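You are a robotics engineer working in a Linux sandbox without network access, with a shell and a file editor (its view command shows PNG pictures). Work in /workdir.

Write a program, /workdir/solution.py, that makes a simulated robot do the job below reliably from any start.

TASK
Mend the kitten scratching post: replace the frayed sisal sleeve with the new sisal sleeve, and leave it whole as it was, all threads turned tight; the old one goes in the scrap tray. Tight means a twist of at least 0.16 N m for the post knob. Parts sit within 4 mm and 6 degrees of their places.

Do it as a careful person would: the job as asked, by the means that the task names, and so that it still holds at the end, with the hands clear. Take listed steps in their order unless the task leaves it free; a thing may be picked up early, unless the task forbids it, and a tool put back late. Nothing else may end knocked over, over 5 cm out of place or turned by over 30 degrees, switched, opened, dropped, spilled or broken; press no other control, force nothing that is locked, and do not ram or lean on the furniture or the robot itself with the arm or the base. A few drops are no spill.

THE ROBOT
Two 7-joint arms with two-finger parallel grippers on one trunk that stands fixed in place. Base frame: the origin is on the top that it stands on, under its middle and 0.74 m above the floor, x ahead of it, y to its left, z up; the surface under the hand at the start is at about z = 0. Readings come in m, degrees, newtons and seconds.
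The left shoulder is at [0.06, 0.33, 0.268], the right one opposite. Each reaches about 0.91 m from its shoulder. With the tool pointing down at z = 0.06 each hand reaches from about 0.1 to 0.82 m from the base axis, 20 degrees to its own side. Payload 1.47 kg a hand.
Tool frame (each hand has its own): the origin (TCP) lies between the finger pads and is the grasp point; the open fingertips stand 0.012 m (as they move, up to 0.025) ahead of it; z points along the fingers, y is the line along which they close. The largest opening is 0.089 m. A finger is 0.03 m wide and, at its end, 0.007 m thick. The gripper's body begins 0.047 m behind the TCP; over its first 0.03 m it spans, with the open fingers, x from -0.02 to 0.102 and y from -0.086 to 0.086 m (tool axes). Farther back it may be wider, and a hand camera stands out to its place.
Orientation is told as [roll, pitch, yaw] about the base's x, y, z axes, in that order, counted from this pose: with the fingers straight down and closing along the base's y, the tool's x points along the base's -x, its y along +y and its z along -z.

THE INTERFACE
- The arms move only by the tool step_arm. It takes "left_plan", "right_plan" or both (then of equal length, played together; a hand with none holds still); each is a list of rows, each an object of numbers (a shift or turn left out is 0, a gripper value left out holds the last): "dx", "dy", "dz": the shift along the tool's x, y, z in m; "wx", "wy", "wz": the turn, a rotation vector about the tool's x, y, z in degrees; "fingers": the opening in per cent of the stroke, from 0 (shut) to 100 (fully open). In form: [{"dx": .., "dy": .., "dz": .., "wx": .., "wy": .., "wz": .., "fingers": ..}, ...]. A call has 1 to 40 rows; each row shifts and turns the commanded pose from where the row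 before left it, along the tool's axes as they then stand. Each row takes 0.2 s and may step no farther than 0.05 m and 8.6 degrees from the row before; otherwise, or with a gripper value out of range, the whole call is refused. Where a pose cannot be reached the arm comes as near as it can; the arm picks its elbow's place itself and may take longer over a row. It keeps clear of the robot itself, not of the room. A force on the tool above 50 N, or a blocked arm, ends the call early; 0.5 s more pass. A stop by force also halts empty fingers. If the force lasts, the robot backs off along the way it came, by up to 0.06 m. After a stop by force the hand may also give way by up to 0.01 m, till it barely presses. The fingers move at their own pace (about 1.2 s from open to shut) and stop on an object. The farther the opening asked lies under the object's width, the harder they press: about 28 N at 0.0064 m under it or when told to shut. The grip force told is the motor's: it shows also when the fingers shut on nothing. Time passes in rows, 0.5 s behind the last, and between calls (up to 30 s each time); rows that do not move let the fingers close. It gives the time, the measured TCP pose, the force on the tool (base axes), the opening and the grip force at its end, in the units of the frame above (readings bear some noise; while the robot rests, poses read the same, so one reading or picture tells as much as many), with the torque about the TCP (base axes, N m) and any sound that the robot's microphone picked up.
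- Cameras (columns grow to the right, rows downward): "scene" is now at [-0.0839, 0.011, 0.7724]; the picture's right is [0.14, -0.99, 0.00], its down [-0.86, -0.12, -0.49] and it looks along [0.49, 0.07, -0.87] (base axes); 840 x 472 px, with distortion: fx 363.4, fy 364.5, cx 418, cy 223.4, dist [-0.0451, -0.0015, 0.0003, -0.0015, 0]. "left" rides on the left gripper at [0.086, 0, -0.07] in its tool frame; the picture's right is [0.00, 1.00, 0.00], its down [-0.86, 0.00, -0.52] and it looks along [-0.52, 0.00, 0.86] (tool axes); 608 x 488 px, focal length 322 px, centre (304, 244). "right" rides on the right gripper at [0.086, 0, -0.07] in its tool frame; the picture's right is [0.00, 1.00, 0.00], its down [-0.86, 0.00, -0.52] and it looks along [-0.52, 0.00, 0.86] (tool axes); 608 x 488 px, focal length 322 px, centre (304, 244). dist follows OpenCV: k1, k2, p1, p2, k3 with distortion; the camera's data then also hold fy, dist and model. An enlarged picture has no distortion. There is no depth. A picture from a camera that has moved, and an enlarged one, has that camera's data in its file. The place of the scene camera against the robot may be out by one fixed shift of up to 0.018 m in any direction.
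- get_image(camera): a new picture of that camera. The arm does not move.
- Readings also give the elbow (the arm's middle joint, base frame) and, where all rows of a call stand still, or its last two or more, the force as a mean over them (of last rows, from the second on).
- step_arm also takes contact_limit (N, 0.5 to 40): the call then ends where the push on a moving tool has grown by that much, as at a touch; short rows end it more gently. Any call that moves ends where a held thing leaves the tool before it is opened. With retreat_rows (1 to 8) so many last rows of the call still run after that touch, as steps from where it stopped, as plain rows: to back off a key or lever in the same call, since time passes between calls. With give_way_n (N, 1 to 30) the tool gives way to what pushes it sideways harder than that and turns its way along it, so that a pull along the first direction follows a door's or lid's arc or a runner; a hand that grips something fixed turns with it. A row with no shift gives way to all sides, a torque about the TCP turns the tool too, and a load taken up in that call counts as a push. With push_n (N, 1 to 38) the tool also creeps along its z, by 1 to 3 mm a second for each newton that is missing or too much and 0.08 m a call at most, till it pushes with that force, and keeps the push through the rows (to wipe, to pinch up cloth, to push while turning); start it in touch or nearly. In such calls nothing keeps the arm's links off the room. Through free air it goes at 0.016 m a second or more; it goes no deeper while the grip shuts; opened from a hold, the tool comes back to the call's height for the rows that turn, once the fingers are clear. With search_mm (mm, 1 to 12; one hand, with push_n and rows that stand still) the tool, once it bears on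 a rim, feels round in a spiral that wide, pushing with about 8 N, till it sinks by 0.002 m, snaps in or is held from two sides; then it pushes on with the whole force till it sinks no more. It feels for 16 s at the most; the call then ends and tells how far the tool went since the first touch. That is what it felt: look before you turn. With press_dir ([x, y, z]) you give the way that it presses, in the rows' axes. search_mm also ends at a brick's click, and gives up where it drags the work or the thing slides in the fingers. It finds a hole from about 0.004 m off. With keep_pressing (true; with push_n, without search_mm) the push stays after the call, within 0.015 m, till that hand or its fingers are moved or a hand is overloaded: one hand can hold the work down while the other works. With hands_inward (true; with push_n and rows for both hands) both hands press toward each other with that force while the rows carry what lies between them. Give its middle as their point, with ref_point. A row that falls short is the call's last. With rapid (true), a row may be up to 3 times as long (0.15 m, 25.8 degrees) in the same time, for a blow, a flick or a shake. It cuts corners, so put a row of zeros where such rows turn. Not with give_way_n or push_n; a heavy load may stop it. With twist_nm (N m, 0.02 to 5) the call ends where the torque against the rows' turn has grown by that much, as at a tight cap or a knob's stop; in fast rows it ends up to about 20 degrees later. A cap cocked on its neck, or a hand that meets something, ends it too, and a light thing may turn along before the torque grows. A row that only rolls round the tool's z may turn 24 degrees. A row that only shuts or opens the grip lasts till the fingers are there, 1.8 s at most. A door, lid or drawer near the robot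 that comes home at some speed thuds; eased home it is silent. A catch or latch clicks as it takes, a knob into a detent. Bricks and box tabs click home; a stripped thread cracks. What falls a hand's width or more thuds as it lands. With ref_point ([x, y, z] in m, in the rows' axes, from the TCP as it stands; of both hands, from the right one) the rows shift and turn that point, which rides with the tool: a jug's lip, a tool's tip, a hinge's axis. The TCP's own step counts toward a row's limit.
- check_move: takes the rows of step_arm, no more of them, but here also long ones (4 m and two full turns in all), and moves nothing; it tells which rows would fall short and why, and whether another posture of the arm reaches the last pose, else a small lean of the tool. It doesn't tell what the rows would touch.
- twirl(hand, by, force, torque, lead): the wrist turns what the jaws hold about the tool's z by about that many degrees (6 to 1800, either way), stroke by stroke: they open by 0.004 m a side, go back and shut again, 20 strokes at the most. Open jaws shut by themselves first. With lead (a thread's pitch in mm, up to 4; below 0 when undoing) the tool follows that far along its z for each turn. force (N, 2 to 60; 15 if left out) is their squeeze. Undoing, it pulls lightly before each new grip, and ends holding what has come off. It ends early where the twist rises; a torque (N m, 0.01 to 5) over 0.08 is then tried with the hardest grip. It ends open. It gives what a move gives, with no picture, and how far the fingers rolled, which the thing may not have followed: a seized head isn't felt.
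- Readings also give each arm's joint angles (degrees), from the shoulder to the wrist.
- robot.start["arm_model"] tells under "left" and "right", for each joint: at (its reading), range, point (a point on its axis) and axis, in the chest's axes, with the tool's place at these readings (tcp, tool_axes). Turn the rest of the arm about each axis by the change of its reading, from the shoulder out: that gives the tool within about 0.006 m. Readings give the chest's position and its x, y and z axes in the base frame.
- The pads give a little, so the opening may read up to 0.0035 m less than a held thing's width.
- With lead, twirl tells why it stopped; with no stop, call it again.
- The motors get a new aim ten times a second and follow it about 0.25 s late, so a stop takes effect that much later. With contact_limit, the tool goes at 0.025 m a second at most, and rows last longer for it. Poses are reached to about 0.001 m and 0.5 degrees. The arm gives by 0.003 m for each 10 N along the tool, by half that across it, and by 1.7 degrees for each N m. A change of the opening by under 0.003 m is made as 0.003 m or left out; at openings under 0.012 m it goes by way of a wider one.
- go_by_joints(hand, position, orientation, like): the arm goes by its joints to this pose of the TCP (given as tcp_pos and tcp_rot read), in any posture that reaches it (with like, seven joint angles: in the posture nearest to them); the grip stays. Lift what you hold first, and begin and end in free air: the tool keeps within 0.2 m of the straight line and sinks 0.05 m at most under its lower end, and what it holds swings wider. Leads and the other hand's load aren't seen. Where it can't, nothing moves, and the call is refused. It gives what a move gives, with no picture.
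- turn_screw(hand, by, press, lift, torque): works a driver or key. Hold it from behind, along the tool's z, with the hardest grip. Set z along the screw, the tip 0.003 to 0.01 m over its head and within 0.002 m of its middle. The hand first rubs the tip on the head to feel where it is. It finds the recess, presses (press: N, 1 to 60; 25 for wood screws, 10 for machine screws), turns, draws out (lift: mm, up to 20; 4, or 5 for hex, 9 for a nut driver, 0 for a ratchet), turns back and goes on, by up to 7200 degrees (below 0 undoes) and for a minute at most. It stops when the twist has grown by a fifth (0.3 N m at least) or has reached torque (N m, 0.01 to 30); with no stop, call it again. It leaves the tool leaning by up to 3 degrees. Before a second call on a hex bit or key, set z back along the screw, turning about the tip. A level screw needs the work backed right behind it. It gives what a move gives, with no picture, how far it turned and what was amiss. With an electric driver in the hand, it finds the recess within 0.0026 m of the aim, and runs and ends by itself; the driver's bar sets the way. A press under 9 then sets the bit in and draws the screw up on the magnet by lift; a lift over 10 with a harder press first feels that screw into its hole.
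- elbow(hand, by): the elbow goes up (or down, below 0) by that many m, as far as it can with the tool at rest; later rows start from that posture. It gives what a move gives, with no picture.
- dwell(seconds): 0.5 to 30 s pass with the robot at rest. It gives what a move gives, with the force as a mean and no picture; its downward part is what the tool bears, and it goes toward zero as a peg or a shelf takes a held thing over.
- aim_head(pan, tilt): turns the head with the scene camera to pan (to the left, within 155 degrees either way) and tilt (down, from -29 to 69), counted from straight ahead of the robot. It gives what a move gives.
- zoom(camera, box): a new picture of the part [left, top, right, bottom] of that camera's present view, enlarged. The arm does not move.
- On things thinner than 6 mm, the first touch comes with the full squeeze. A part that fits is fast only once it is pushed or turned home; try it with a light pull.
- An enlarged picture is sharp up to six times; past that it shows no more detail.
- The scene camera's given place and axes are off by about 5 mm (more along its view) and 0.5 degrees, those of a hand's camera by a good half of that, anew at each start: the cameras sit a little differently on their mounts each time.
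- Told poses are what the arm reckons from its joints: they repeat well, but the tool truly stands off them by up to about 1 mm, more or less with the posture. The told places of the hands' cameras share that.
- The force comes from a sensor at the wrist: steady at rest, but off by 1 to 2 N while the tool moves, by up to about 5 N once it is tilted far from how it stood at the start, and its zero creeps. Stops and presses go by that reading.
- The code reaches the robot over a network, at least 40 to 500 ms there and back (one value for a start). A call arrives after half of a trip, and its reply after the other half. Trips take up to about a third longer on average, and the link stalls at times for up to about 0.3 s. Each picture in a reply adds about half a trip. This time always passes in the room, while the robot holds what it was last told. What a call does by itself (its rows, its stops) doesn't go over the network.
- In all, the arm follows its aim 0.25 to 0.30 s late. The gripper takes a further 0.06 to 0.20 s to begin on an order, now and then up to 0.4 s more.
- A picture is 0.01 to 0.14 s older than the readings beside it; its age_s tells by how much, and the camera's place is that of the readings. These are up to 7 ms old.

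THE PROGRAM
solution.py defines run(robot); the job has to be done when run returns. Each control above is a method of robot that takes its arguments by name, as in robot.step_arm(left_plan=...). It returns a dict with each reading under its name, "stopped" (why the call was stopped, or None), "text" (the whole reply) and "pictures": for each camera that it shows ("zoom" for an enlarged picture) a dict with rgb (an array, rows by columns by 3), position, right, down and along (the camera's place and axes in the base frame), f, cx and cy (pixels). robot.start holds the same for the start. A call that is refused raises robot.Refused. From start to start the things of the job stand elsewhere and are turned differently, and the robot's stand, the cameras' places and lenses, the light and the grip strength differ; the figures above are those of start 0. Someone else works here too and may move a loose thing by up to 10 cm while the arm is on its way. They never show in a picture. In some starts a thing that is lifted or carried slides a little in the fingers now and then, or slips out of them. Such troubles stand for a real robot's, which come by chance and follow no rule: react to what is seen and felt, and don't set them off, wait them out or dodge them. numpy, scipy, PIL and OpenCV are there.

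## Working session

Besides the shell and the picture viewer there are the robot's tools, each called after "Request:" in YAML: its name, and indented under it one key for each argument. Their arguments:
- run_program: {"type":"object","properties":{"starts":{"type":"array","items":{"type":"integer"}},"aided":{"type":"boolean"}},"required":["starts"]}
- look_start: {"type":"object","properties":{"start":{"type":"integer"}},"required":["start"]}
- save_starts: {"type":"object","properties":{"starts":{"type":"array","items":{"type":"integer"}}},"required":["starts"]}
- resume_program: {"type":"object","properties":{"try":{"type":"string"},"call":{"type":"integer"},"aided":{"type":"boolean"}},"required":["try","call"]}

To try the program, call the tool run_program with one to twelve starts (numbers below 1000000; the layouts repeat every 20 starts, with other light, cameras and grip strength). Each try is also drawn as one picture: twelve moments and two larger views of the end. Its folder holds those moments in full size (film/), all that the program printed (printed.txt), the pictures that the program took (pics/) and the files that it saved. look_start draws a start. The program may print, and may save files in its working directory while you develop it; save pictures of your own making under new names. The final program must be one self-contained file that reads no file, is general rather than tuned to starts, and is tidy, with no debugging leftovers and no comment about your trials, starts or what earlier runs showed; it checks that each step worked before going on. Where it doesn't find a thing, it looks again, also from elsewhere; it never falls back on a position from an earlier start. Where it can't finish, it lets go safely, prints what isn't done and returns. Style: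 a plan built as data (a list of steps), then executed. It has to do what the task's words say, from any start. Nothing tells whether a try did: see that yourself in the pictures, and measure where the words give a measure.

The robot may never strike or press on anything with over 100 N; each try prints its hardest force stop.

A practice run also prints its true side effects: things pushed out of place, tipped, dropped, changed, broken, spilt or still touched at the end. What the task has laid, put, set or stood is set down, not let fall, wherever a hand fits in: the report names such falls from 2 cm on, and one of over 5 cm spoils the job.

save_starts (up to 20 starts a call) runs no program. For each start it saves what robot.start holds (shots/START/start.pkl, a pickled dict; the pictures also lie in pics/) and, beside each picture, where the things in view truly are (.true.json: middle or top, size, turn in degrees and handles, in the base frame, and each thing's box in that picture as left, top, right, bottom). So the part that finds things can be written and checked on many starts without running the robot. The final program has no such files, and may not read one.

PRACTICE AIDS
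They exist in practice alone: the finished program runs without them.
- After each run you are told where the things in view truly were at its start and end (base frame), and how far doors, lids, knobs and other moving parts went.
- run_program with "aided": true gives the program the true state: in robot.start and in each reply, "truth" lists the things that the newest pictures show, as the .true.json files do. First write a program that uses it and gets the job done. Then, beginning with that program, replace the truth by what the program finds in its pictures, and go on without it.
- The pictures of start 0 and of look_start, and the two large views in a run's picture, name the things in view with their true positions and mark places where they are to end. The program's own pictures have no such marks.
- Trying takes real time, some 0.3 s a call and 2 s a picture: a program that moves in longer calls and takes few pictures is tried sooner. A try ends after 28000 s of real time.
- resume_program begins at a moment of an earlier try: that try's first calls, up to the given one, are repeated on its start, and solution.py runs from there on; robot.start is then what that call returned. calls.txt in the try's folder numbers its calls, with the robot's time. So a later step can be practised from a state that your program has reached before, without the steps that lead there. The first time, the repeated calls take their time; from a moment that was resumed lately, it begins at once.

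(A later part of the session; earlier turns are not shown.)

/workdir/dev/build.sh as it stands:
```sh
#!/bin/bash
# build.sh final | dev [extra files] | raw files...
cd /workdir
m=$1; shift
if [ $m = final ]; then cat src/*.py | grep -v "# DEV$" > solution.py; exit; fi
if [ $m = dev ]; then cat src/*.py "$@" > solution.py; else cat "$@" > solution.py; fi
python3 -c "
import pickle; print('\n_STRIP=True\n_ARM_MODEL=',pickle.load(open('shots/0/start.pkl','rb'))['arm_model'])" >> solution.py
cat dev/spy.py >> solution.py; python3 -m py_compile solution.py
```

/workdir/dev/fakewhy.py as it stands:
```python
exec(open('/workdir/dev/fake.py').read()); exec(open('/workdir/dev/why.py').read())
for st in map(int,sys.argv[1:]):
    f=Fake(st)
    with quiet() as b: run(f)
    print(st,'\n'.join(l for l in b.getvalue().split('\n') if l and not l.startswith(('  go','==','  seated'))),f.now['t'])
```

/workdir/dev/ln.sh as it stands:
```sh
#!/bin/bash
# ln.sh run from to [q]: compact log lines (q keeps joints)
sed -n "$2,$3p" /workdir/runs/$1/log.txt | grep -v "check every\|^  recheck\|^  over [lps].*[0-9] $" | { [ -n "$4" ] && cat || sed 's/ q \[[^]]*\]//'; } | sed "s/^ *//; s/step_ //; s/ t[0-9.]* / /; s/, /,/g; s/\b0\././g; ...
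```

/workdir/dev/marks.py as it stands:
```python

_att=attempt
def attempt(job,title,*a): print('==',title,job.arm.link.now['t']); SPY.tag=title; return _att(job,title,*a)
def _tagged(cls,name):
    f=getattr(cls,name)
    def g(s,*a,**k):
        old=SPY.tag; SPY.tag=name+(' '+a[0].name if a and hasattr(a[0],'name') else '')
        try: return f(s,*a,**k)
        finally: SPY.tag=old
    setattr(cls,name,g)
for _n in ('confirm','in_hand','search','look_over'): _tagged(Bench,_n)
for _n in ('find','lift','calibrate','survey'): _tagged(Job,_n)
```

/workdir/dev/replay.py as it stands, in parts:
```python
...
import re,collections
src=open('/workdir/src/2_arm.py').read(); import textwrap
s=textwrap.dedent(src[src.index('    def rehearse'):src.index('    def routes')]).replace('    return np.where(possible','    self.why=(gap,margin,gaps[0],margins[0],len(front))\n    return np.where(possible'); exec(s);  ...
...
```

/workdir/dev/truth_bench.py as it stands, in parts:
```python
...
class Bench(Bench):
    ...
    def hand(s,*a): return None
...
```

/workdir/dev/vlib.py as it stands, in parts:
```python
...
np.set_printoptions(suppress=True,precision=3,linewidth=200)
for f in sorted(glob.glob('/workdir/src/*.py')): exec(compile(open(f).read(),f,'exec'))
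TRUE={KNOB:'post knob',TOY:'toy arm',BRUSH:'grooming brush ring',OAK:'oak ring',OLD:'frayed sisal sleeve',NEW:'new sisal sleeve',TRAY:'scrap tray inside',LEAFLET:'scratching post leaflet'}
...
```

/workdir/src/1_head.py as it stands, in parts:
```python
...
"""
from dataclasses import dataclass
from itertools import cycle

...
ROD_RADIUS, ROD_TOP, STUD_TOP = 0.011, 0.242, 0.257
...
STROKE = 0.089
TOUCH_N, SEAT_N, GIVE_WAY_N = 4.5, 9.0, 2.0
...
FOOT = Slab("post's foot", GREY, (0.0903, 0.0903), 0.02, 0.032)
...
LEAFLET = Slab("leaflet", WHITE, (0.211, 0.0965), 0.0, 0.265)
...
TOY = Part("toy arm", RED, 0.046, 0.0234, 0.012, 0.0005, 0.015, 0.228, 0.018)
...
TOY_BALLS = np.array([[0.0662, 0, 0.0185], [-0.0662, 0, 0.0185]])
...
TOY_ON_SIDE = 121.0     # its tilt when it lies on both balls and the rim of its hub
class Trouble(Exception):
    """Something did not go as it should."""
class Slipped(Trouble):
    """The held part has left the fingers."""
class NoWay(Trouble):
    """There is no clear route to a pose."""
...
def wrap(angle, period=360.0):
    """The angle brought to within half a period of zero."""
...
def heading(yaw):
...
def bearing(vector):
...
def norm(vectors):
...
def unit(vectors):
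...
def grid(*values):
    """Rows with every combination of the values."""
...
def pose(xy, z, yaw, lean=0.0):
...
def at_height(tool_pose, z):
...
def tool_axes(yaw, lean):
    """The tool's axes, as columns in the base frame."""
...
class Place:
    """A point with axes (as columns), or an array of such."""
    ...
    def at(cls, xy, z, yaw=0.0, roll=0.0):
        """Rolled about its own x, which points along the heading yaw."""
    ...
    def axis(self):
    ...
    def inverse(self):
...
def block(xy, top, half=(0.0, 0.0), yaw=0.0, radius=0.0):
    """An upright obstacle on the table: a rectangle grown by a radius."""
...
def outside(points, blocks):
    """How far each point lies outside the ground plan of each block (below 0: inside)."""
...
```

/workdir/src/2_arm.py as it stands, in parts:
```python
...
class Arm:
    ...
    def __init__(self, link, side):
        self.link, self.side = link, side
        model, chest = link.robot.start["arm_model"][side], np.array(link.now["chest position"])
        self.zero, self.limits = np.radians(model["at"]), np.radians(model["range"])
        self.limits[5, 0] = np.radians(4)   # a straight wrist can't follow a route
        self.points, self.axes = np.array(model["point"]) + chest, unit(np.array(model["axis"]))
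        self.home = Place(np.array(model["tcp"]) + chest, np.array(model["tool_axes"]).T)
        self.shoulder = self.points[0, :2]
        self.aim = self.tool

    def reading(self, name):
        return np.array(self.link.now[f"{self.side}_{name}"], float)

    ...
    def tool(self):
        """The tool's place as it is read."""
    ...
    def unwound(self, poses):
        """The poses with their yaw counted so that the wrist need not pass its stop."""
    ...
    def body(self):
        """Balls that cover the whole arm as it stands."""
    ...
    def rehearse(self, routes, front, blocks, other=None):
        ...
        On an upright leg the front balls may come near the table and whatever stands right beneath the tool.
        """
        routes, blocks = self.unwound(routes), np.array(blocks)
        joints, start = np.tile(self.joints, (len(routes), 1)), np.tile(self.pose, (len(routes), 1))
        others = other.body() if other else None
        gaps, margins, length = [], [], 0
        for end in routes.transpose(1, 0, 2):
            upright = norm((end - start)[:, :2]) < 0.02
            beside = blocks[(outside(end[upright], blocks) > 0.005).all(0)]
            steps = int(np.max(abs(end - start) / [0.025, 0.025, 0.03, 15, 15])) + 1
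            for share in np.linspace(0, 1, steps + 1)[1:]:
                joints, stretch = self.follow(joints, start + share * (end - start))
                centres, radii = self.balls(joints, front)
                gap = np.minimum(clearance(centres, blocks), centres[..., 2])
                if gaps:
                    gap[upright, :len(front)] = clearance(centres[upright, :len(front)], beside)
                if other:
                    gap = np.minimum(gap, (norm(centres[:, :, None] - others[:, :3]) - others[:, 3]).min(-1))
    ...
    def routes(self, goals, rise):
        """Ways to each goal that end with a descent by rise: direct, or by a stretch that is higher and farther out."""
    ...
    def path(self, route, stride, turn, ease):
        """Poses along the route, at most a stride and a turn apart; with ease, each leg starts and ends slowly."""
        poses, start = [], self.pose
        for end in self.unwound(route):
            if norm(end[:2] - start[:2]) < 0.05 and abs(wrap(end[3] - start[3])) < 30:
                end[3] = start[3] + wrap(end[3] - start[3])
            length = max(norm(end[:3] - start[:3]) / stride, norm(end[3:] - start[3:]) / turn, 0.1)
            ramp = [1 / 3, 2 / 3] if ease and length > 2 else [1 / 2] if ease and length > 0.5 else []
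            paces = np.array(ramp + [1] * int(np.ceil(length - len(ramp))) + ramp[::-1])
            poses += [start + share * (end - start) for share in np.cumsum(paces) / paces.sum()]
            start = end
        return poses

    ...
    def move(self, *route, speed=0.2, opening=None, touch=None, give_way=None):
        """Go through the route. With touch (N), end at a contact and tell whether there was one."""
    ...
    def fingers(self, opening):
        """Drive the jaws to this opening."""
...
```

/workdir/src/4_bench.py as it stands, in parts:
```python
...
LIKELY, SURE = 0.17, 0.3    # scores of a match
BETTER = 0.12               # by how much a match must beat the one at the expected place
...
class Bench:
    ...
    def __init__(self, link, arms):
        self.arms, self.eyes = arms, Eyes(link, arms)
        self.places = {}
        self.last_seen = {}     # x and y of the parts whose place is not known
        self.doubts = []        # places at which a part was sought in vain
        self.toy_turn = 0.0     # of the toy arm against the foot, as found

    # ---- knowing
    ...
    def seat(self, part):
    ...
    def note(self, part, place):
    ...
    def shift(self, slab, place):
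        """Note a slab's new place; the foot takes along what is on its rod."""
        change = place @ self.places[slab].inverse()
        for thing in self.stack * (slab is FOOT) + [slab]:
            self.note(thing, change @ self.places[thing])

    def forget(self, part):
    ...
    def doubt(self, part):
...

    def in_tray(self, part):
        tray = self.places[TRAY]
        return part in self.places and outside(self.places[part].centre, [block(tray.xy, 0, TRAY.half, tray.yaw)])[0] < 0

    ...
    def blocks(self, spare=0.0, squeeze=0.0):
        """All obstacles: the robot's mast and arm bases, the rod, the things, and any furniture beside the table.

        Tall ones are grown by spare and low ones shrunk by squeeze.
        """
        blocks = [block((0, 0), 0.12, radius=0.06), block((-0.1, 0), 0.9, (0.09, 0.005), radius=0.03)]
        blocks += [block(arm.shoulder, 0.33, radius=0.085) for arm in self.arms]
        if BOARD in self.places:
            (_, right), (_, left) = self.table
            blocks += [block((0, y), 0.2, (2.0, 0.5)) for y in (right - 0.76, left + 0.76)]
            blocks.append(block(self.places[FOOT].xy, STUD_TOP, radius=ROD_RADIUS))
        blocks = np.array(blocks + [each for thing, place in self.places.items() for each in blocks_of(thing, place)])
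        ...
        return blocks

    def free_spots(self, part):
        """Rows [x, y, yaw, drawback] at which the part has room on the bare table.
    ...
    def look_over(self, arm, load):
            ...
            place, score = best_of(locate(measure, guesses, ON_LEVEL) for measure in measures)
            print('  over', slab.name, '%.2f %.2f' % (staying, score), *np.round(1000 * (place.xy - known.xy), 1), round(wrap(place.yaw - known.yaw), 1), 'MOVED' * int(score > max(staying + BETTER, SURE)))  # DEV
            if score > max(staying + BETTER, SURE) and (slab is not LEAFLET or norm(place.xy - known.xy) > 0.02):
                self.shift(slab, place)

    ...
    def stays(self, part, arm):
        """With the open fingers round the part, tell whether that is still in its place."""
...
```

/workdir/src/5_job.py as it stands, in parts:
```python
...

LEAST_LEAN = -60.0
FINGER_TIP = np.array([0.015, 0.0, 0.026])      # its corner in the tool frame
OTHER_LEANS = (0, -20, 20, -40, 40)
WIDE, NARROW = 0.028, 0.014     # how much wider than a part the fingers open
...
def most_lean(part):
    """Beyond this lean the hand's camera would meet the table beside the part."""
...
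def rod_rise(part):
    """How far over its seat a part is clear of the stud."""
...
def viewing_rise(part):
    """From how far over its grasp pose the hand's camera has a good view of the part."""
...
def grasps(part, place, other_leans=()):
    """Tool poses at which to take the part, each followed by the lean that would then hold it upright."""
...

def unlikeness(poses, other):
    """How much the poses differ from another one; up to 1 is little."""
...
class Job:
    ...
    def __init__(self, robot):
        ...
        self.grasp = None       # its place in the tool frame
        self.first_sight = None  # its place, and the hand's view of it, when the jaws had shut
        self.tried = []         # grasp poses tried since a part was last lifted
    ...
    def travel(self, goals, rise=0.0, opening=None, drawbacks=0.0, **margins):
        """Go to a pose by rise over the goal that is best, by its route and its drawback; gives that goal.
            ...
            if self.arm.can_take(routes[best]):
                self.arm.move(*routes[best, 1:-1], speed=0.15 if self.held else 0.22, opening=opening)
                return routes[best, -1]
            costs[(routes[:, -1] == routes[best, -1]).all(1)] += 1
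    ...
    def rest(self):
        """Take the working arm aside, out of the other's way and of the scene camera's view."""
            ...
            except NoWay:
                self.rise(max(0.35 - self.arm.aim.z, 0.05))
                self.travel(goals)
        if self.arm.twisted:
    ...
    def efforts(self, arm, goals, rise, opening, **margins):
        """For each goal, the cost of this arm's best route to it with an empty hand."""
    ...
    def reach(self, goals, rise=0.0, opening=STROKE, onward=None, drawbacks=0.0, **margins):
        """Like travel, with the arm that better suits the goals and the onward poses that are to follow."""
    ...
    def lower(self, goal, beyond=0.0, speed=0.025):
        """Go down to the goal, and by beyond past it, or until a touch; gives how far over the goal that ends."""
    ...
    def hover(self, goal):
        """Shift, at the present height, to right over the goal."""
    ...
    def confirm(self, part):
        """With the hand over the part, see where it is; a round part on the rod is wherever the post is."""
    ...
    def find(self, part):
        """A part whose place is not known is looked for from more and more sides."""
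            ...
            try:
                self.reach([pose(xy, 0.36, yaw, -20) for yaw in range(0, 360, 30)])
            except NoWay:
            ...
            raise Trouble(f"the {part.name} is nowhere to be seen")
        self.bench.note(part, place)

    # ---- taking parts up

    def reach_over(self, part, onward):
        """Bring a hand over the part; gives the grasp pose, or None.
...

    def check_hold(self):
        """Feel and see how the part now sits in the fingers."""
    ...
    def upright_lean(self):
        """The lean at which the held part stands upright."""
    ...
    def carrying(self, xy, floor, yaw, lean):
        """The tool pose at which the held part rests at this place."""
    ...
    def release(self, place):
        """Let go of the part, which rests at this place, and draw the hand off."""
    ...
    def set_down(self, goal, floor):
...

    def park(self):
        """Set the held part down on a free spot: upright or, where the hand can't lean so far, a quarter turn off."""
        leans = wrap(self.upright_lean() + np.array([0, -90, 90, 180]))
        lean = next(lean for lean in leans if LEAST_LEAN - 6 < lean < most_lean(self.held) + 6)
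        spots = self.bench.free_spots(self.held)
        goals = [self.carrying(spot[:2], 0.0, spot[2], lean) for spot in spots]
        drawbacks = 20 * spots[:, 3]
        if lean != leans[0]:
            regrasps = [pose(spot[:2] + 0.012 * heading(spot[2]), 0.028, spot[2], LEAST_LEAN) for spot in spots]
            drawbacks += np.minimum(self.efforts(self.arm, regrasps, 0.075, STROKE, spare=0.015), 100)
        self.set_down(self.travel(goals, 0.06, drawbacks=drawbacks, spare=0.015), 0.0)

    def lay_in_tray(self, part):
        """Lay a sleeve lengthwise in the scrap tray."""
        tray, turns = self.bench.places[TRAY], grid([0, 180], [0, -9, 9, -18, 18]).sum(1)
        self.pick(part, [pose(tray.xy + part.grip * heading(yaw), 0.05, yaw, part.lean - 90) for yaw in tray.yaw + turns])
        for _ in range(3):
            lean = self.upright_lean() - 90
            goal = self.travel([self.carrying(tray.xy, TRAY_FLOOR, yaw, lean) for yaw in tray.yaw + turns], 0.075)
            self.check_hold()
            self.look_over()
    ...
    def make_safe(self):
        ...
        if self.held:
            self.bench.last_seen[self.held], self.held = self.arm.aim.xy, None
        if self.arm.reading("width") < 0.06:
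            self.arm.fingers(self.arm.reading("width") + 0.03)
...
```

```bash
cd /workdir; bash dev/ln.sh 021_start12 985 1018 | grep -v "pic\|recheck" | cut -c1-120; echo ----; bash dev/ln.sh 021_start4 1560 1580 | grep -v "pic\|recheck" | cut -c1-120; echo ----; grep -n "right height" runs/021*/log.txt | cut -c1-110
```

```text
#578 r [.2903,.0701,.1575] [.4,-65.2,143.3] F [-1.4,-.1,1.8] w .0544 25.5 
#580 r [.2898,.0705,.4031] [.4,-65.1,143.4] F [-1.5,-.8,-.5] w .0544 25.7 
#583 r [.2912,.0654,.412] [.0,-65.0,150.1] F [-1.6,-.5,.0] w .0544 26.0 
#584 r [.291,.0653,.4123] [-.1,-65.0,150.1] F [-1.8,-.4,1.3] w .0596 .1 
#585 r [.2909,.0653,.4122] [.0,-65.0,150.1] F [-1.8,-.3,1.3] w .0428 .1 
DROP frayed sleeve [.291 .065 .412]
#586 r [.2909,.0653,.4122] [.0,-65.0,150.1] F [-1.8,-.3,1.4] w .0729 .1 
#587 r [.2909,.0653,.4122] [.0,-65.0,150.1] F [-1.8,-.3,1.3] w .0729 .0 
#589 r [.2466,-.6589,.4817] [.1,.0,119.7] F [.6,-.9,.1] w .0729 .1 
== recover frayed sleeve 1820.7
#591 r [.2926,.126,.3593] [.0,19.7,-30.0] F [.0,-.6,.7] w .0888 .2 
#594 r [.2893,.0065,.3619] [-.2,20.2,-30.4] F [-4.5,2.6,4.9] w .0892 .8 
search frayed sleeve .16 [ .3879 -.1564 .068 ] 90 127.6
#597 r [.2923,.2882,.3571] [.0,19.8,-120.2] F [.1,-1.6,.8] w .0888 .1 heard: thud
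over scrap tray .05 .57 10.8 -36.0 8.9 MOVED
over post's foot -.09 .35 -36.1 -56.6 36.1 MOVED
----
confirm new sleeve .21 [.6261 .2994 .026 ] 90 -28.7
#934 l [.6502,.3439,.125] [-.3,40.2,61.3] F [-.3,.2,.2] w .08 .0 
confirm new sleeve .29 [.6271 .3 .026 ] 90 -30.0
#936 l [.652,.3437,.1253] [-.3,40.1,60.0] F [-.2,.1,.1] w .08 .0 
#937 l [.6513,.3434,.026] [-.1,40.2,60.0] F [-.3,.2,.5] w .08 .1 
#939 l [.6518,.3437,.0763] [-.1,40.1,60.0] F [-.2,.1,.1] w .08 .1 
#940 l [.6501,.3431,.2466] [-.1,40.1,60.0] F [-.4,.2,.1] w .08 .1 
recover new sleeve: left arm fell short of its pose
== let go safely 2274.6
#941 l [.6505,.3433,.2466] [-.1,40.2,60.0] F [-.1,.4,.0] w .08 .1 
#942 l [.6494,.3421,.2513] [.4,39.9,60.5] F [-.1,.3,.1] w .08 .2 
let go safely: left arm fell short of its pose
== recover new sleeve 2277.5
LAY new sleeve [.627,.299,.026] 150.0 90
#943 l [.648,.3416,.2614] [-.2,40.0,60.1] F [-.3,.2,.2] w .08 .1 
recover new sleeve: left arm fell short of its pose
== let go safely 2279.4
----
runs/021_start0/log.txt:730:recover new sleeve: the new sleeve did not come to rest at the right height
runs/021_start0/log.txt:1926:recover oak ring: the oak ring did not come to rest at the right height
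runs/021_start0/log.txt:1982:recover oak ring: the oak ring did not come to rest at the right height
runs/021_start12/log.txt:1477:recover brush ring: the brush ring did not come to rest at the right height
runs/021_start12/log.txt:1580:recover brush ring: the brush ring did not come to rest at the right height
runs/021_start12/log.txt:1755:recover oak ring: the oak ring did not come to rest at the right height
runs/021_start12/log.txt:1834:recover oak ring: the oak ring did not come to rest at the right height
runs/021_start14/log.txt:1998:recover new sleeve: the new sleeve did not come to rest at the right height
runs/021_start7/log.txt:390:recover toy arm: the toy arm did not come to rest at the right height
runs/021_start7/log.txt:1761:recover new sleeve: the new sleeve did not come to rest at the right height
```

```bash
cd /workdir; f(){ echo "-- $1 $2"; bash dev/ln.sh 021_start$1 $(($2-$3)) $2 | grep -v "pic\|^over" | cut -c1-125; }; f 0 730 24; f 14 1998 22; f 7 1761 22; f 7 390 22
```

```text
-- 0 730
T new sisal sleeve [.369,-.263,.027] 122.0 90
T oak ring [.289,-.253,.008] 144.0 180
confirm new sleeve .44 [ .3713 -.2609 .0234] 92 135.9
#431 l [.2515,.6606,.4779] [.0,-.2,-120.0] F [-.1,-.4,.2] w .066 .1 
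#433 r [.4135,-.233,.1251] [.1,-20.0,-147.1] F [.0,.6,-.2] w .0621 .0 
confirm new sleeve .46 [ .3674 -.2629 .0262] 90 120.2
#435 r [.411,-.2362,.1255] [.1,-19.8,-147.7] F [.1,.5,-.7] w .0621 .0 
#436 r [.4109,-.236,.026] [.0,-19.9,-147.7] F [1.1,-.5,.7] w .0615 .0 
#438 r [.41,-.2353,.0261] [.0,-19.8,-147.6] F [-.6,1.0,2.8] w .0541 27.9 
#440 r [.4106,-.2365,.0836] [.1,-19.7,-147.7] F [.0,.7,-1.7] w .0541 28.1 
#443 r [.4924,-.2712,.0833] [.1,-22.0,149.9] F [-.2,.4,-1.5] w .0541 27.9 
#444 r [.4924,-.2725,.04] [.1,-22.0,149.9] F [-.1,.8,-1.9] w .0541 28.5 TOUCH
recover new sleeve: new sleeve did not come to rest at right height
-- 14 1998
#1128 l [.4683,.3398,.128] [-.2,-20.2,-118.5] F [.0,-.6,-.1] w .062 .1 
confirm new sleeve .41 [.4426 .2958 .0293] 92 -118.4
#1130 l [.4669,.3403,.1279] [-.1,-20.1,-118.0] F [.0,-.5,-.2] w .062 .1 
#1131 l [.4662,.3407,.03] [-.1,-20.2,-118.0] F [.0,-.6,-.2] w .062 .0 
#1133 l [.4662,.3408,.0303] [-.1,-20.1,-118.0] F [.0,-.4,.1] w .053 26.6 
T new sisal sleeve [.442,.294,.027] -28.0 90
#1135 l [.4665,.3407,.0865] [-.1,-20.0,-118.0] F [.0,-.4,-1.9] w .053 27.2 
T new sisal sleeve [.442,.293,.084] -26.0 90
T new sisal sleeve [.442,.293,.083] -26.0 90
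#1138 l [.3394,.3761,.0847] [.0,-23.8,-150.2] F [.2,-.2,-1.9] w .053 26.2 
T new sisal sleeve [.294,.349,.085] -94.0 94
#1139 l [.3381,.3773,.042] [.0,-23.9,-150.2] F [-.6,.1,.4] w .053 26.5 TOUCH
T new sisal sleeve [.292,.35,.042] -93.0 94
recover new sleeve: new sleeve did not come to rest at right height
-- 7 1761
search new sleeve .23 [.1183 .21 .026 ] 90 156.7
#989 l [.2508,.6594,.4808] [-.2,.3,-119.9] F [-.5,-1.1,-1.4] w .0888 .1 
#991 r [.2398,.0491,.3517] [-.2,-.2,24.3] F [-.3,.1,.1] w .066 .0 
#992 r [.0998,.1643,.1252] [.2,.1,67.2] F [-.3,-.1,.1] w .066 .0 
confirm new sleeve .43 [.1214 .21 .026 ] 90 157.7
#994 r [.1019,.1635,.1249] [-.2,-.2,67.7] F [-.4,.0,-.1] w .066 .1 
#995 r [.1017,.1629,.0246] [-.3,-.1,67.7] F [-.3,-.2,-.1] w .066 .0 
#997 r [.102,.1627,.0248] [.2,.1,67.8] F [-.7,.0,.3] w .0544 28.1 
#999 r [.1024,.163,.0816] [.1,.5,67.5] F [.4,-2.2,-2.9] w .0544 28.1 
#1002 r [.4752,-.2032,.3092] [.0,-.2,-96.9] F [-.6,-.2,-1.7] w .0544 27.8 
#1003 r [.527,-.2546,.0847] [-.1,-.1,-119.7] F [-.4,-.2,-1.6] w .0544 27.5 
#1004 r [.5259,-.2551,.0504] [.0,.3,-119.8] F [-.4,-.1,-1.9] w .0544 28.0 TOUCH
recover new sleeve: new sleeve did not come to rest at right height
-- 7 390
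#234 r [.4002,-.1928,.1045] [-.2,-39.9,32.6] F [-.3,.1,1.0] w .06 .1 
confirm toy arm .53 [ .411 -.1865 .0075] 0 -147.6
#236 r [.4012,-.1923,.1046] [-.2,-39.8,32.7] F [-.5,.2,1.0] w .06 .1 
#237 r [.401,-.1924,.0303] [-.2,-39.8,32.7] F [-.4,.2,1.0] w .06 .0 
#239 r [.4007,-.1928,.03] [-.2,-39.8,32.6] F [-.5,-.1,1.1] w .046 23.0 
#241 r [.4008,-.1935,.1004] [.4,-40.0,32.2] F [-.3,.3,.6] w .046 22.5 
T toy arm [.411,-.187,.091] -148.0 0
T toy arm [.411,-.187,.09] -148.0 0
#244 r [.4269,-.2652,.3609] [-.1,36.6,-125.7] F [-.5,.7,.6] w .046 22.6 
T toy arm [.431,-.26,.346] 53.0 76
#245 r [.4317,-.2779,.0954] [.2,49.8,-89.8] F [-.5,2.3,.5] w .046 22.6 
T toy arm [.432,-.268,.083] 80.0 90
#246 r [.4318,-.2778,.0918] [.1,49.9,-89.9] F [-.5,2.0,.5] w .046 22.6 TOUCH
T toy arm [.432,-.268,.081] 39.0 89
recover toy arm: toy arm did not come to rest at right height
```

```bash
cd /workdir; cat dev/ed.py; rm -rf dev/src_021; cp -r src dev/src_021; cat > /tmp/e1.py <<'E'
import re
def sub(f,a,b):
    f='/workdir/src/'+f; s=open(f).read(); assert s.count(a)==1,(s.count(a),a); open(f,'w').write(s.replace(a,b))
def between(f,a,z,b):
    f='/workdir/src/'+f; s=open(f).read(); assert s.count(a)==1,(s.count(a),a); i=s.index(a); j=s.index(z,i); open(f,'w').write(s[:i]+b+s[j:])
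B,J,A='4_bench.py','5_job.py','2_arm.py'
sub(B,'''        for thing in self.stack * (slab is FOOT) + [slab]:
            self.note(thing, change @ self.places[thing])
''','''        for part in self.stack * (slab is FOOT):
            self.note(part, change @ self.places[part])
        self.note(slab, place)
''')
sub(B,'''        self.toy_turn = 0.0     # of the toy arm against the foot, as found
''','''        self.overhang = 0.0     # how far over the stud a lost part may stand
        self.toy_turn = 0.0     # of the toy arm against the foot, as found
''')
sub(B,'''    def in_tray(self, part):
''','''    def lose(self, part, xy):
        """Note where a part has left the fingers. Over the post, it may have caught on the stud."""
        self.last_seen[part] = xy
        self.overhang = part.height if norm(xy - self.places[FOOT].xy) < 0.06 else 0.0

    def in_tray(self, part):
''')
sub(B,'block(self.places[FOOT].xy, STUD_TOP, radius=ROD_RADIUS))','block(self.places[FOOT].xy, STUD_TOP + self.overhang, radius=ROD_RADIUS + self.overhang / 4))')
between(B,"            if score > max(staying + BETTER, SURE) and (slab is not","                self.shift(slab, place)",'''            unsure = 0.02 if slab is LEAFLET else 0.03 * norm(arm.aim.xy - known.xy)
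            if score > max(staying + BETTER, SURE) and norm(place.xy - known.xy) > unsure:
''')
sub(B,"'MOVED' * int(score > max(staying + BETTER, SURE)))","'MOVED' * int(score > max(staying + BETTER, SURE) and norm(place.xy - known.xy) > .03 * norm(arm.aim.xy - known.xy)))")
sub(A,'''            beside = blocks[(outside(end[upright], blocks) > 0.005).all(0)]
''','''            ends = end[upright]
            beneath = (blocks[:, -1] < ends[:, 2:3] + 0.04) | (norm(ends[:, None, :2] - blocks[:, :2]) < 0.008)
            beside = blocks[~(beneath & (outside(ends, blocks) < 0.005)).any(0)]
''')
sub(A,'''        self.aim = self.tool

    def reading''','''        self.aim = self.tool
        self.way_back = []      # the route by which it came

    def reading''')
sub(J,'LEAST_LEAN = -60.0','LEAST_LEAN = -40.0')
sub(J,'OTHER_LEANS = (0, -20, 20, -40, 40)','OTHER_LEANS = (0, -20, 15, -40, 30)')
sub(J,'''def unlikeness(poses''','''def pinches(part, place):
    """Tool poses at which to pinch a part in a tight place: the toy arm at an end, one on its side by its faces."""
    if part is TOY:
        points, yaws = place.points(TOY_BALLS * [1, 0, 0.7]), place.yaw + np.array([0, 25, -25])
    elif part.height < STROKE and abs(place.axis[2]) < 0.7:
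        upward = unit([0, 0, 1] - place.axis[2] * place.axis)
        points, yaws = [place.centre + part.radius / 2 * upward], bearing(place.axis) + np.array([90])
    else:
        return np.zeros((0, 5))
    return np.array([[*(point - 0.016 * tool_axes(yaw, lean)[:, 2]), yaw, lean]
                     for point in points for yaw, lean in grid(np.r_[yaws, yaws + 180], OTHER_LEANS[:3])])


def unlikeness(poses''')
sub(J,'''        self.first_sight = None  # its place''','''        self.grip_width = 0.0   # the opening that it leaves them
        self.first_sight = None  # its place''')
sub(J,'''                self.arm.move(*routes[best, 1:-1], speed=0.15 if self.held else 0.22, opening=opening)
''','''                self.arm.way_back = []
                self.arm.move(*routes[best, 1:-1], speed=0.15 if self.held else 0.22, opening=opening)
                self.arm.way_back = routes[best, -2::-1]
''')
sub(J,'''                self.rise(max(0.35 - self.arm.aim.z, 0.05))
''','''                way_back, self.arm.way_back = self.arm.way_back, []
                self.arm.move(*way_back, speed=0.1)
''')
sub(J,'pose(xy, 0.36, yaw, -20)','pose(xy, 0.36 + self.bench.overhang, yaw, -20)')
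sub(J,'''        self.bench.note(part, place)

    # ---- taking''','''        self.bench.note(part, place)
        self.bench.overhang = 0.0

    # ---- taking''')
between(J,'    def reach_over(','    def check_hold(','''    def tries(self, goals):
        """How often each grasp pose has been tried."""
        return sum((unlikeness(goals, tried) < 1.5 for tried in self.tried), np.zeros(len(goals)))

    def reach_over(self, part, onward):
        """Bring a hand over the part; gives the grasp pose.

        In a tight place the fingers open less, the hand leans any way, and it may come closer to low things.
        """
        place, on_post, rise = self.bench.places[part], part in self.bench.stack, viewing_rise(part)
        if on_post:
            rise = max(rod_rise(part) + self.bench.seat(part).z - place.z, min(rod_rise(part), rise))
        for margin, leans, squeeze in ((WIDE, (), 0.0), (NARROW, (), 0.0), (NARROW, OTHER_LEANS, 0.0),
                                       (NARROW - 0.004, OTHER_LEANS, 0.01)):
            if leans:
                self.rest()
            goals = grasps(part, place, () if on_post else leans)[:, :5]
            if leans or self.tries(goals).max() < 2:
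                with suppress(NoWay):
                    return self.reach(goals, rise, part.width + margin, onward, 10 * self.tries(goals), squeeze=squeeze)
        print('  NOWAY', part.name)  # DEV
        raise NoWay(f"no hand gets at the {part.name}")

    def close_in(self, part, goal, kind):
        """From over the goal, look again and go down round the part; gives the grasp of this kind, if it got there."""
        on_post = part in self.bench.stack
        self.tried.append(goal)
        if self.confirm(part):
            options = kind(part, self.bench.places[part])
            changes = unlikeness(options, goal)
            if (changes < 1).any():
                option = options[np.argmin(changes)]
                self.hover(option[:5])
                if self.lower(option[:5]) < 0.005 and (on_post or self.bench.stays(part, self.arm)):
                    return option
                self.rise(0.05)
        return None

    def approach(self, part, onward=None):
        """Put the open fingers round the part; gives the lean at which they would hold it upright."""
        for failures in range(7):
            self.find(part)
            if failures == 3 and self.pull_clear(part):
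                continue
            try:
                if part is TOY and self.bench.places[part].tilt > 50:
                    self.tip_upright()
                    continue
                option = self.close_in(part, self.reach_over(part, onward), partial(grasps, other_leans=OTHER_LEANS))
                if option is not None:
                    return option[5]
            except NoWay:
                if not self.pull_clear(part):
                    self.bench.doubt(part)
        if part in self.bench.places:
            self.bench.doubt(part)
        raise Trouble(f"the fingers do not get round the {part.name}")

    def tip_upright(self):
        """Push the toy arm that lies on its side over, so that it stands on its underside."""
        place = self.bench.places[TOY]
        away = -unit(place.axis[:2])
        goals = np.array([pose(place.xy - 0.042 * away, place.z + 0.034, place.yaw + turn) for turn in (0, 180)])
        if abs(place.tilt - TOY_ON_SIDE) > 10 or self.tries(goals).any():
            raise NoWay(f"the {TOY.name} has no room to tip over")
        goal = self.reach(goals, 0.05, 0.013, squeeze=0.004)
        self.tried.append(goal)
        self.bench.forget(TOY)
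        if self.lower(goal) < 0.004:
            self.arm.move(pose(place.xy + 0.025 * away, *goal[2:]), speed=0.02, touch=TOUCH_N)
        self.rise(0.05)

    def pull_clear(self, part):
        """Pinch a part that lies in a tight place and put it down on a free spot; tells whether a hand got at it."""
        goals, width = pinches(part, self.bench.places[part]), 0.036 if part is TOY else part.height
        if not len(goals) or part in self.bench.stack:
            return False
        try:
            goal = self.reach(goals, viewing_rise(part), width + NARROW, drawbacks=10 * self.tries(goals), squeeze=0.005)
        except NoWay:
            print('  NOPINCH', part.name)  # DEV
            return False
        print('  PINCH', part.name)  # DEV
        if self.close_in(part, goal, pinches) is not None:
            self.arm.fingers(0.0)
            self.hold(part, self.arm.tool.inverse() @ self.bench.doubt(part), max(self.arm.reading("width"), 0.015))
            spots = self.bench.free_spots(part)
            goals = [at_height(self.carrying(spot[:2], 0.0, spot[2], goal[4]), 0.02) for spot in spots]
            self.lower(self.travel(goals, 0.08, drawbacks=20 * spots[:, 3], spare=0.015))
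            self.release(self.arm.aim @ self.grasp)
        return True

    def check_grip(self):
        if abs(self.arm.reading("width") - self.grip_width) > 0.0045 or self.arm.reading("grasp_force") < 8:
            raise Slipped(f"the fingers do not hold the {self.held.name}")

    def hold(self, part, grasp, width):
        """Lift the part that the fingers have shut on, at this width and with this place in the tool frame."""
        self.held, self.grasp, self.grip_width = part, grasp, width
        self.check_grip()
        self.bench.doubts.clear()
        self.first_sight = self.arm.tool @ grasp, self.bench.eyes.hand(self.arm)
        self.rise()

    def lift(self, part, upright):
        """Lift the part, which the fingers have taken across its round body."""
        place = self.bench.doubt(part)
        turn = place.yaw - self.arm.pose[3] if part is TOY else 0.0
        axes = tool_axes(0.0, upright).T @ Place.at((0, 0), 0, turn).axes
        self.hold(part, Place((self.arm.tool.inverse() @ place).centre * [1, 0, 1], axes), part.width + 0.001)
        self.check_hold()
        self.tried.clear()

''')
s=open('/workdir/src/'+J).read(); s=re.sub(r'check_grip\((self\.held|part)\)','check_grip()',s); open('/workdir/src/'+J,'w').write(s)
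between(J,'    def park(','    def lay_in_tray(','''    def park(self):
        """Set the held part down on a free spot: upright or, where the hand can't lean so far, a quarter turn off.

        A squat part that is set down somewhat aslant settles by itself.
        """
        part, upright = self.held, self.upright_lean()
        slack = 180 if part is TOY else 27 if part.height < part.width else 6
        slope = next(slope for slope in (0, 90, -90, 180)
                     if LEAST_LEAN - slack < wrap(upright - slope) < most_lean(part) + slack)
        lean = np.clip(wrap(upright - slope), LEAST_LEAN - 6, most_lean(part) + 6)
        spots = self.bench.free_spots(part)
        goals = [self.carrying(spot[:2], 0.0, spot[2], lean) for spot in spots]
        drawbacks = 20 * spots[:, 3]
        if slope:
            regrasps = [pose(spot[:2] + part.grip * heading(yaw), 0.03, yaw, LEAST_LEAN)
                        for spot, yaw in zip(spots, spots[:, 2] + 90 - slope)]
            drawbacks += np.minimum(self.efforts(self.arm, regrasps, 0.075, part.width + WIDE, spare=0.005), 100)
        self.set_down(self.travel(goals, 0.06, drawbacks=drawbacks, spare=0.015), 0.0)

''')
sub(J,'''            self.bench.last_seen[self.held], self.held = self.arm.aim.xy, None
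''','''            self.bench.lose(self.held, self.arm.aim.xy)
            self.held = None
''')
sub('1_head.py','''from dataclasses import dataclass
from itertools''','''from contextlib import suppress
from dataclasses import dataclass
from functools import partial
from itertools''')
E
python3 /tmp/e1.py && sed -n '1,/^B,J,A/p' /tmp/e1.py > dev/ed2.py; grep -n "check_grip" src/5_job.py; cat dev/fakeall.sh; cat dev/fake.py | head -70
```

```text
def sub(f,a,b):
    f='/workdir/'+f; s=open(f).read(); assert s.count(a)==1,(f,a,s.count(a)); open(f,'w').write(s.replace(a,b))
def between(f,a,b,new):
    f='/workdir/'+f; s=open(f).read(); i=s.index(a); j=s.index(b,i+1) if b else len(s); open(f,'w').write(s[:i]+new+s[j:])
322:    def check_grip(self):
329:        self.check_grip()
345:        self.check_grip()
389:            self.check_grip()
453:        self.check_grip()
468:            self.check_grip()
562:                self.check_grip()
export OMP_NUM_THREADS=1; cd /workdir
(python3 dev/fakewhy.py 0 1 2 3 4 5 6 7 8 9 > /tmp/fa &  python3 dev/fakewhy.py 10 11 12 13 14 15 16 17 18 19 > /tmp/fb; wait); cat /tmp/fa /tmp/fb | sed 's/The scratching post is mended./ok/' | cut -c1-150 | paste -s -d'|'
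# crude kinematic stand-in for the robot, to shake out coding errors and route planning.  fake.py v|q starts...
exec(open('/workdir/dev/vlib.py').read()); exec(open('/workdir/dev/truth_bench.py').read())
class Fake:
    class Refused(Exception): pass
    def __init__(s,st):
        s.start,s.T=load(st); s.now=dict(s.start); t=s.T['toy arm']; c=np.array(t['centre'][:2]); s.post=c
        s.T.setdefault('scrap tray inside',dict(centre=[*(c+.198*heading(t['yaw'])),.026],yaw=t['yaw']))
        s.T.setdefault('scratching post leaflet',dict(centre=[*(c+.27*heading(t['yaw']+90)),.026],yaw=t['yaw']))
        s.T.setdefault('new sisal sleeve',dict(centre=[*(c-.17*heading(t['yaw'])),.085],yaw=t['yaw'],tilt=0))
        for p in (KNOB,BRUSH,OAK,OLD): s.T.setdefault(TRUE[p],dict(centre=[*c,p.seat+p.height/2],yaw=t['yaw'],tilt=0))
        s.P={p:true(dict(truth=s.T),p) for p in TRUE}
        s.link=Link(s); s.link.now=s.now; s.A={h:Arm(s.link,h) for h in('left','right')}; s.held=None; s.hook=lambda:None
    def check_move(s,**k): return {'text':'ok'}
    def go_by_joints(s,hand,like,**k):
        a=s.A[hand]; q=np.radians(like)[None]; p=a.pose[None]
        for _ in range(5): q,_m=a.follow(q,p)
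        s.now[hand+'_joint angles']=np.degrees(q[0]); print('  untwist'); return dict(s.now,stopped=None)
    def grab(s,h):
        a=s.A[h]; p=min((p for p in TRUE if isinstance(p,Part)),key=lambda p:abs(norm(s.P[p].centre-a.tool.centre)-p.grip))
        s.held=(p,a.tool.inverse()@s.P[p]); s.now[h+'_width']=p.width; s.now[h+'_grasp_force']=25
    def twirl(s,hand,by,**k):
        if by<0: s.grab(hand)
        else: s.held=None; s.P[KNOB]=Place.at(s.post,.257); s.now[hand+'_tcp_pos']=np.r_[s.post,.272]
        return dict(s.now,stopped='come off, rose to the torque',**{'fingers rolled':2100})
    def step_arm(s,contact_limit=None,give_way_n=None,**k):
        (h,rows),=k.items(); h=h[:-5]; a=s.A[h]
        for r in rows:
            if 'fingers' in r:
                w=r['fingers']*.00089
                if len(r)==1 and w<s.now[h+'_width']-.001: s.grab(h)
                else:
                    if s.held and norm(s.P[s.held[0]].xy-s.post)>.01: p=s.held[0]; s.P[p]=levelled(p,s.P[p],.014*(norm(s.P[p].xy-s.P[TRAY].xy)<.05))
                    s.now[h+'_width']=w; s.held=None; s.now[h+'_grasp_force']=0
            g=lambda *n:np.array([r.get(x,0) for x in n],float)
            t=a.tool@Place(g('dx','dy','dz'),Rotation.from_rotvec(g('wx','wy','wz'),degrees=True).as_matrix())
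            s.now[h+'_tcp_pos']=t.centre; s.now[h+'_tcp_rot']=Rotation.from_matrix(t.axes@np.diag([-1,1,-1])).as_euler('xyz',degrees=True)
            a.aim=t; q,m=a.follow(a.joints,a.pose[None]); s.now[h+'_joint angles']=np.degrees(q[0]); s.now['t']=round(s.now['t']+.2,1)
            if s.held:
                p,gr=s.held; q=s.P[p]=t@gr
                if s.hook(): s.held=None; s.now[h+'_width']=.02; return dict(s.now,stopped='left the tool')
                fl=p.seat+(.007 if p is KNOB else 0) if norm(q.xy-s.post)<.01 else .014 if norm(q.xy-s.P[TRAY].xy)<.05 else 0
                d=fl-q.z+half_height(p,q.axis)
                if contact_limit and d>0:
                    s.now[h+'_tcp_pos']=t.centre+[0,0,d]; s.P[p]=a.tool@gr; return dict(s.now,stopped='as was asked')
        return dict(s.now,stopped=None)
_tr=Job.travel
def travel(s,*a,**k):
    g=_tr(s,*a,**k); print('  go',s.arm.side[0],np.round(g,2).tolist()); return g
Job.travel=travel
if sys.argv[0].endswith('fake.py'):
    for st in map(int,sys.argv[2:]):
        t0=time.time(); f=Fake(st)
        try:
            with quiet() as b: run(f)
        finally: print(st,'\n'.join(l for l in b.getvalue().split('\n') if l and (sys.argv[1]=='v' or not l.startswith(('  ','==')))),f.now['t'],round(time.time()-t0))
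```

```bash
cd /workdir; cat > /tmp/e2.py <<'E'
exec(open('/workdir/dev/ed2.py').read())
sub(A,'for end in self.unwound(route):','for end in self.unwound(np.reshape(route, (-1, 5))):')
E
python3 /tmp/e2.py; cat dev/truth_bench.py | head -30; time bash dev/fakeall.sh
```

```text
TRUE={KNOB:'post knob',TOY:'toy arm',BRUSH:'grooming brush ring',OAK:'oak ring',OLD:'frayed sisal sleeve',NEW:'new sisal sleeve',TRAY:'scrap tray inside',LEAFLET:'scratching post leaflet'}
class Bench(Bench):
    def __init__(s,link,arms): super().__init__(link,arms); s.eyes=s; s.R=link.robot
    def hand(s,*a): return None
    closer=glance=calibrate=look_over=hand
    def survey(s,v):
        for p in TRUE:
            if p is not NEW: s.places[p]=s.R.P[p]
        t=s.places[TOY]; s.places[FOOT]=Place.at(t.xy,FOOT.top,t.yaw); s.places[BOARD]=Place.at(t.xy,BOARD.top,t.yaw)
    def confirm(s,p,arm): s.places[p]=s.R.P[p]; return True
    def stays(s,p,arm): return True
    def in_hand(s,p,g,f,arm): return g
    def search(s,p,views,xy): return s.R.P[p],1
    def over_seat(s,p,arm): return 0
_att=attempt
def attempt(job,title,*a): print('==',title); return _att(job,title,*a)
0 ok 309.0|1 ok 293.0|2 ok 314.4|3   untwist|ok 279.4|4 ok 304.2|5 ok 281.0|6 ok 308.0|7   untwist|ok 306.6|8 ok 315.8|9 ok 300.2|10 ok 307.2|11 ok 307.4|12 ok 289.6|13 ok 285.6|14 ok 288.8|15 ok 282.2|16   untwist|ok 319.4|17 ok 307.0|18 ok 285.4|19 ok 295.6
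real	4m11.285s
user	7m35.125s
sys	0m36.126s
```

```bash
cd /workdir; bash dev/build.sh dev dev/marks.py && echo built
```

```text
built
```

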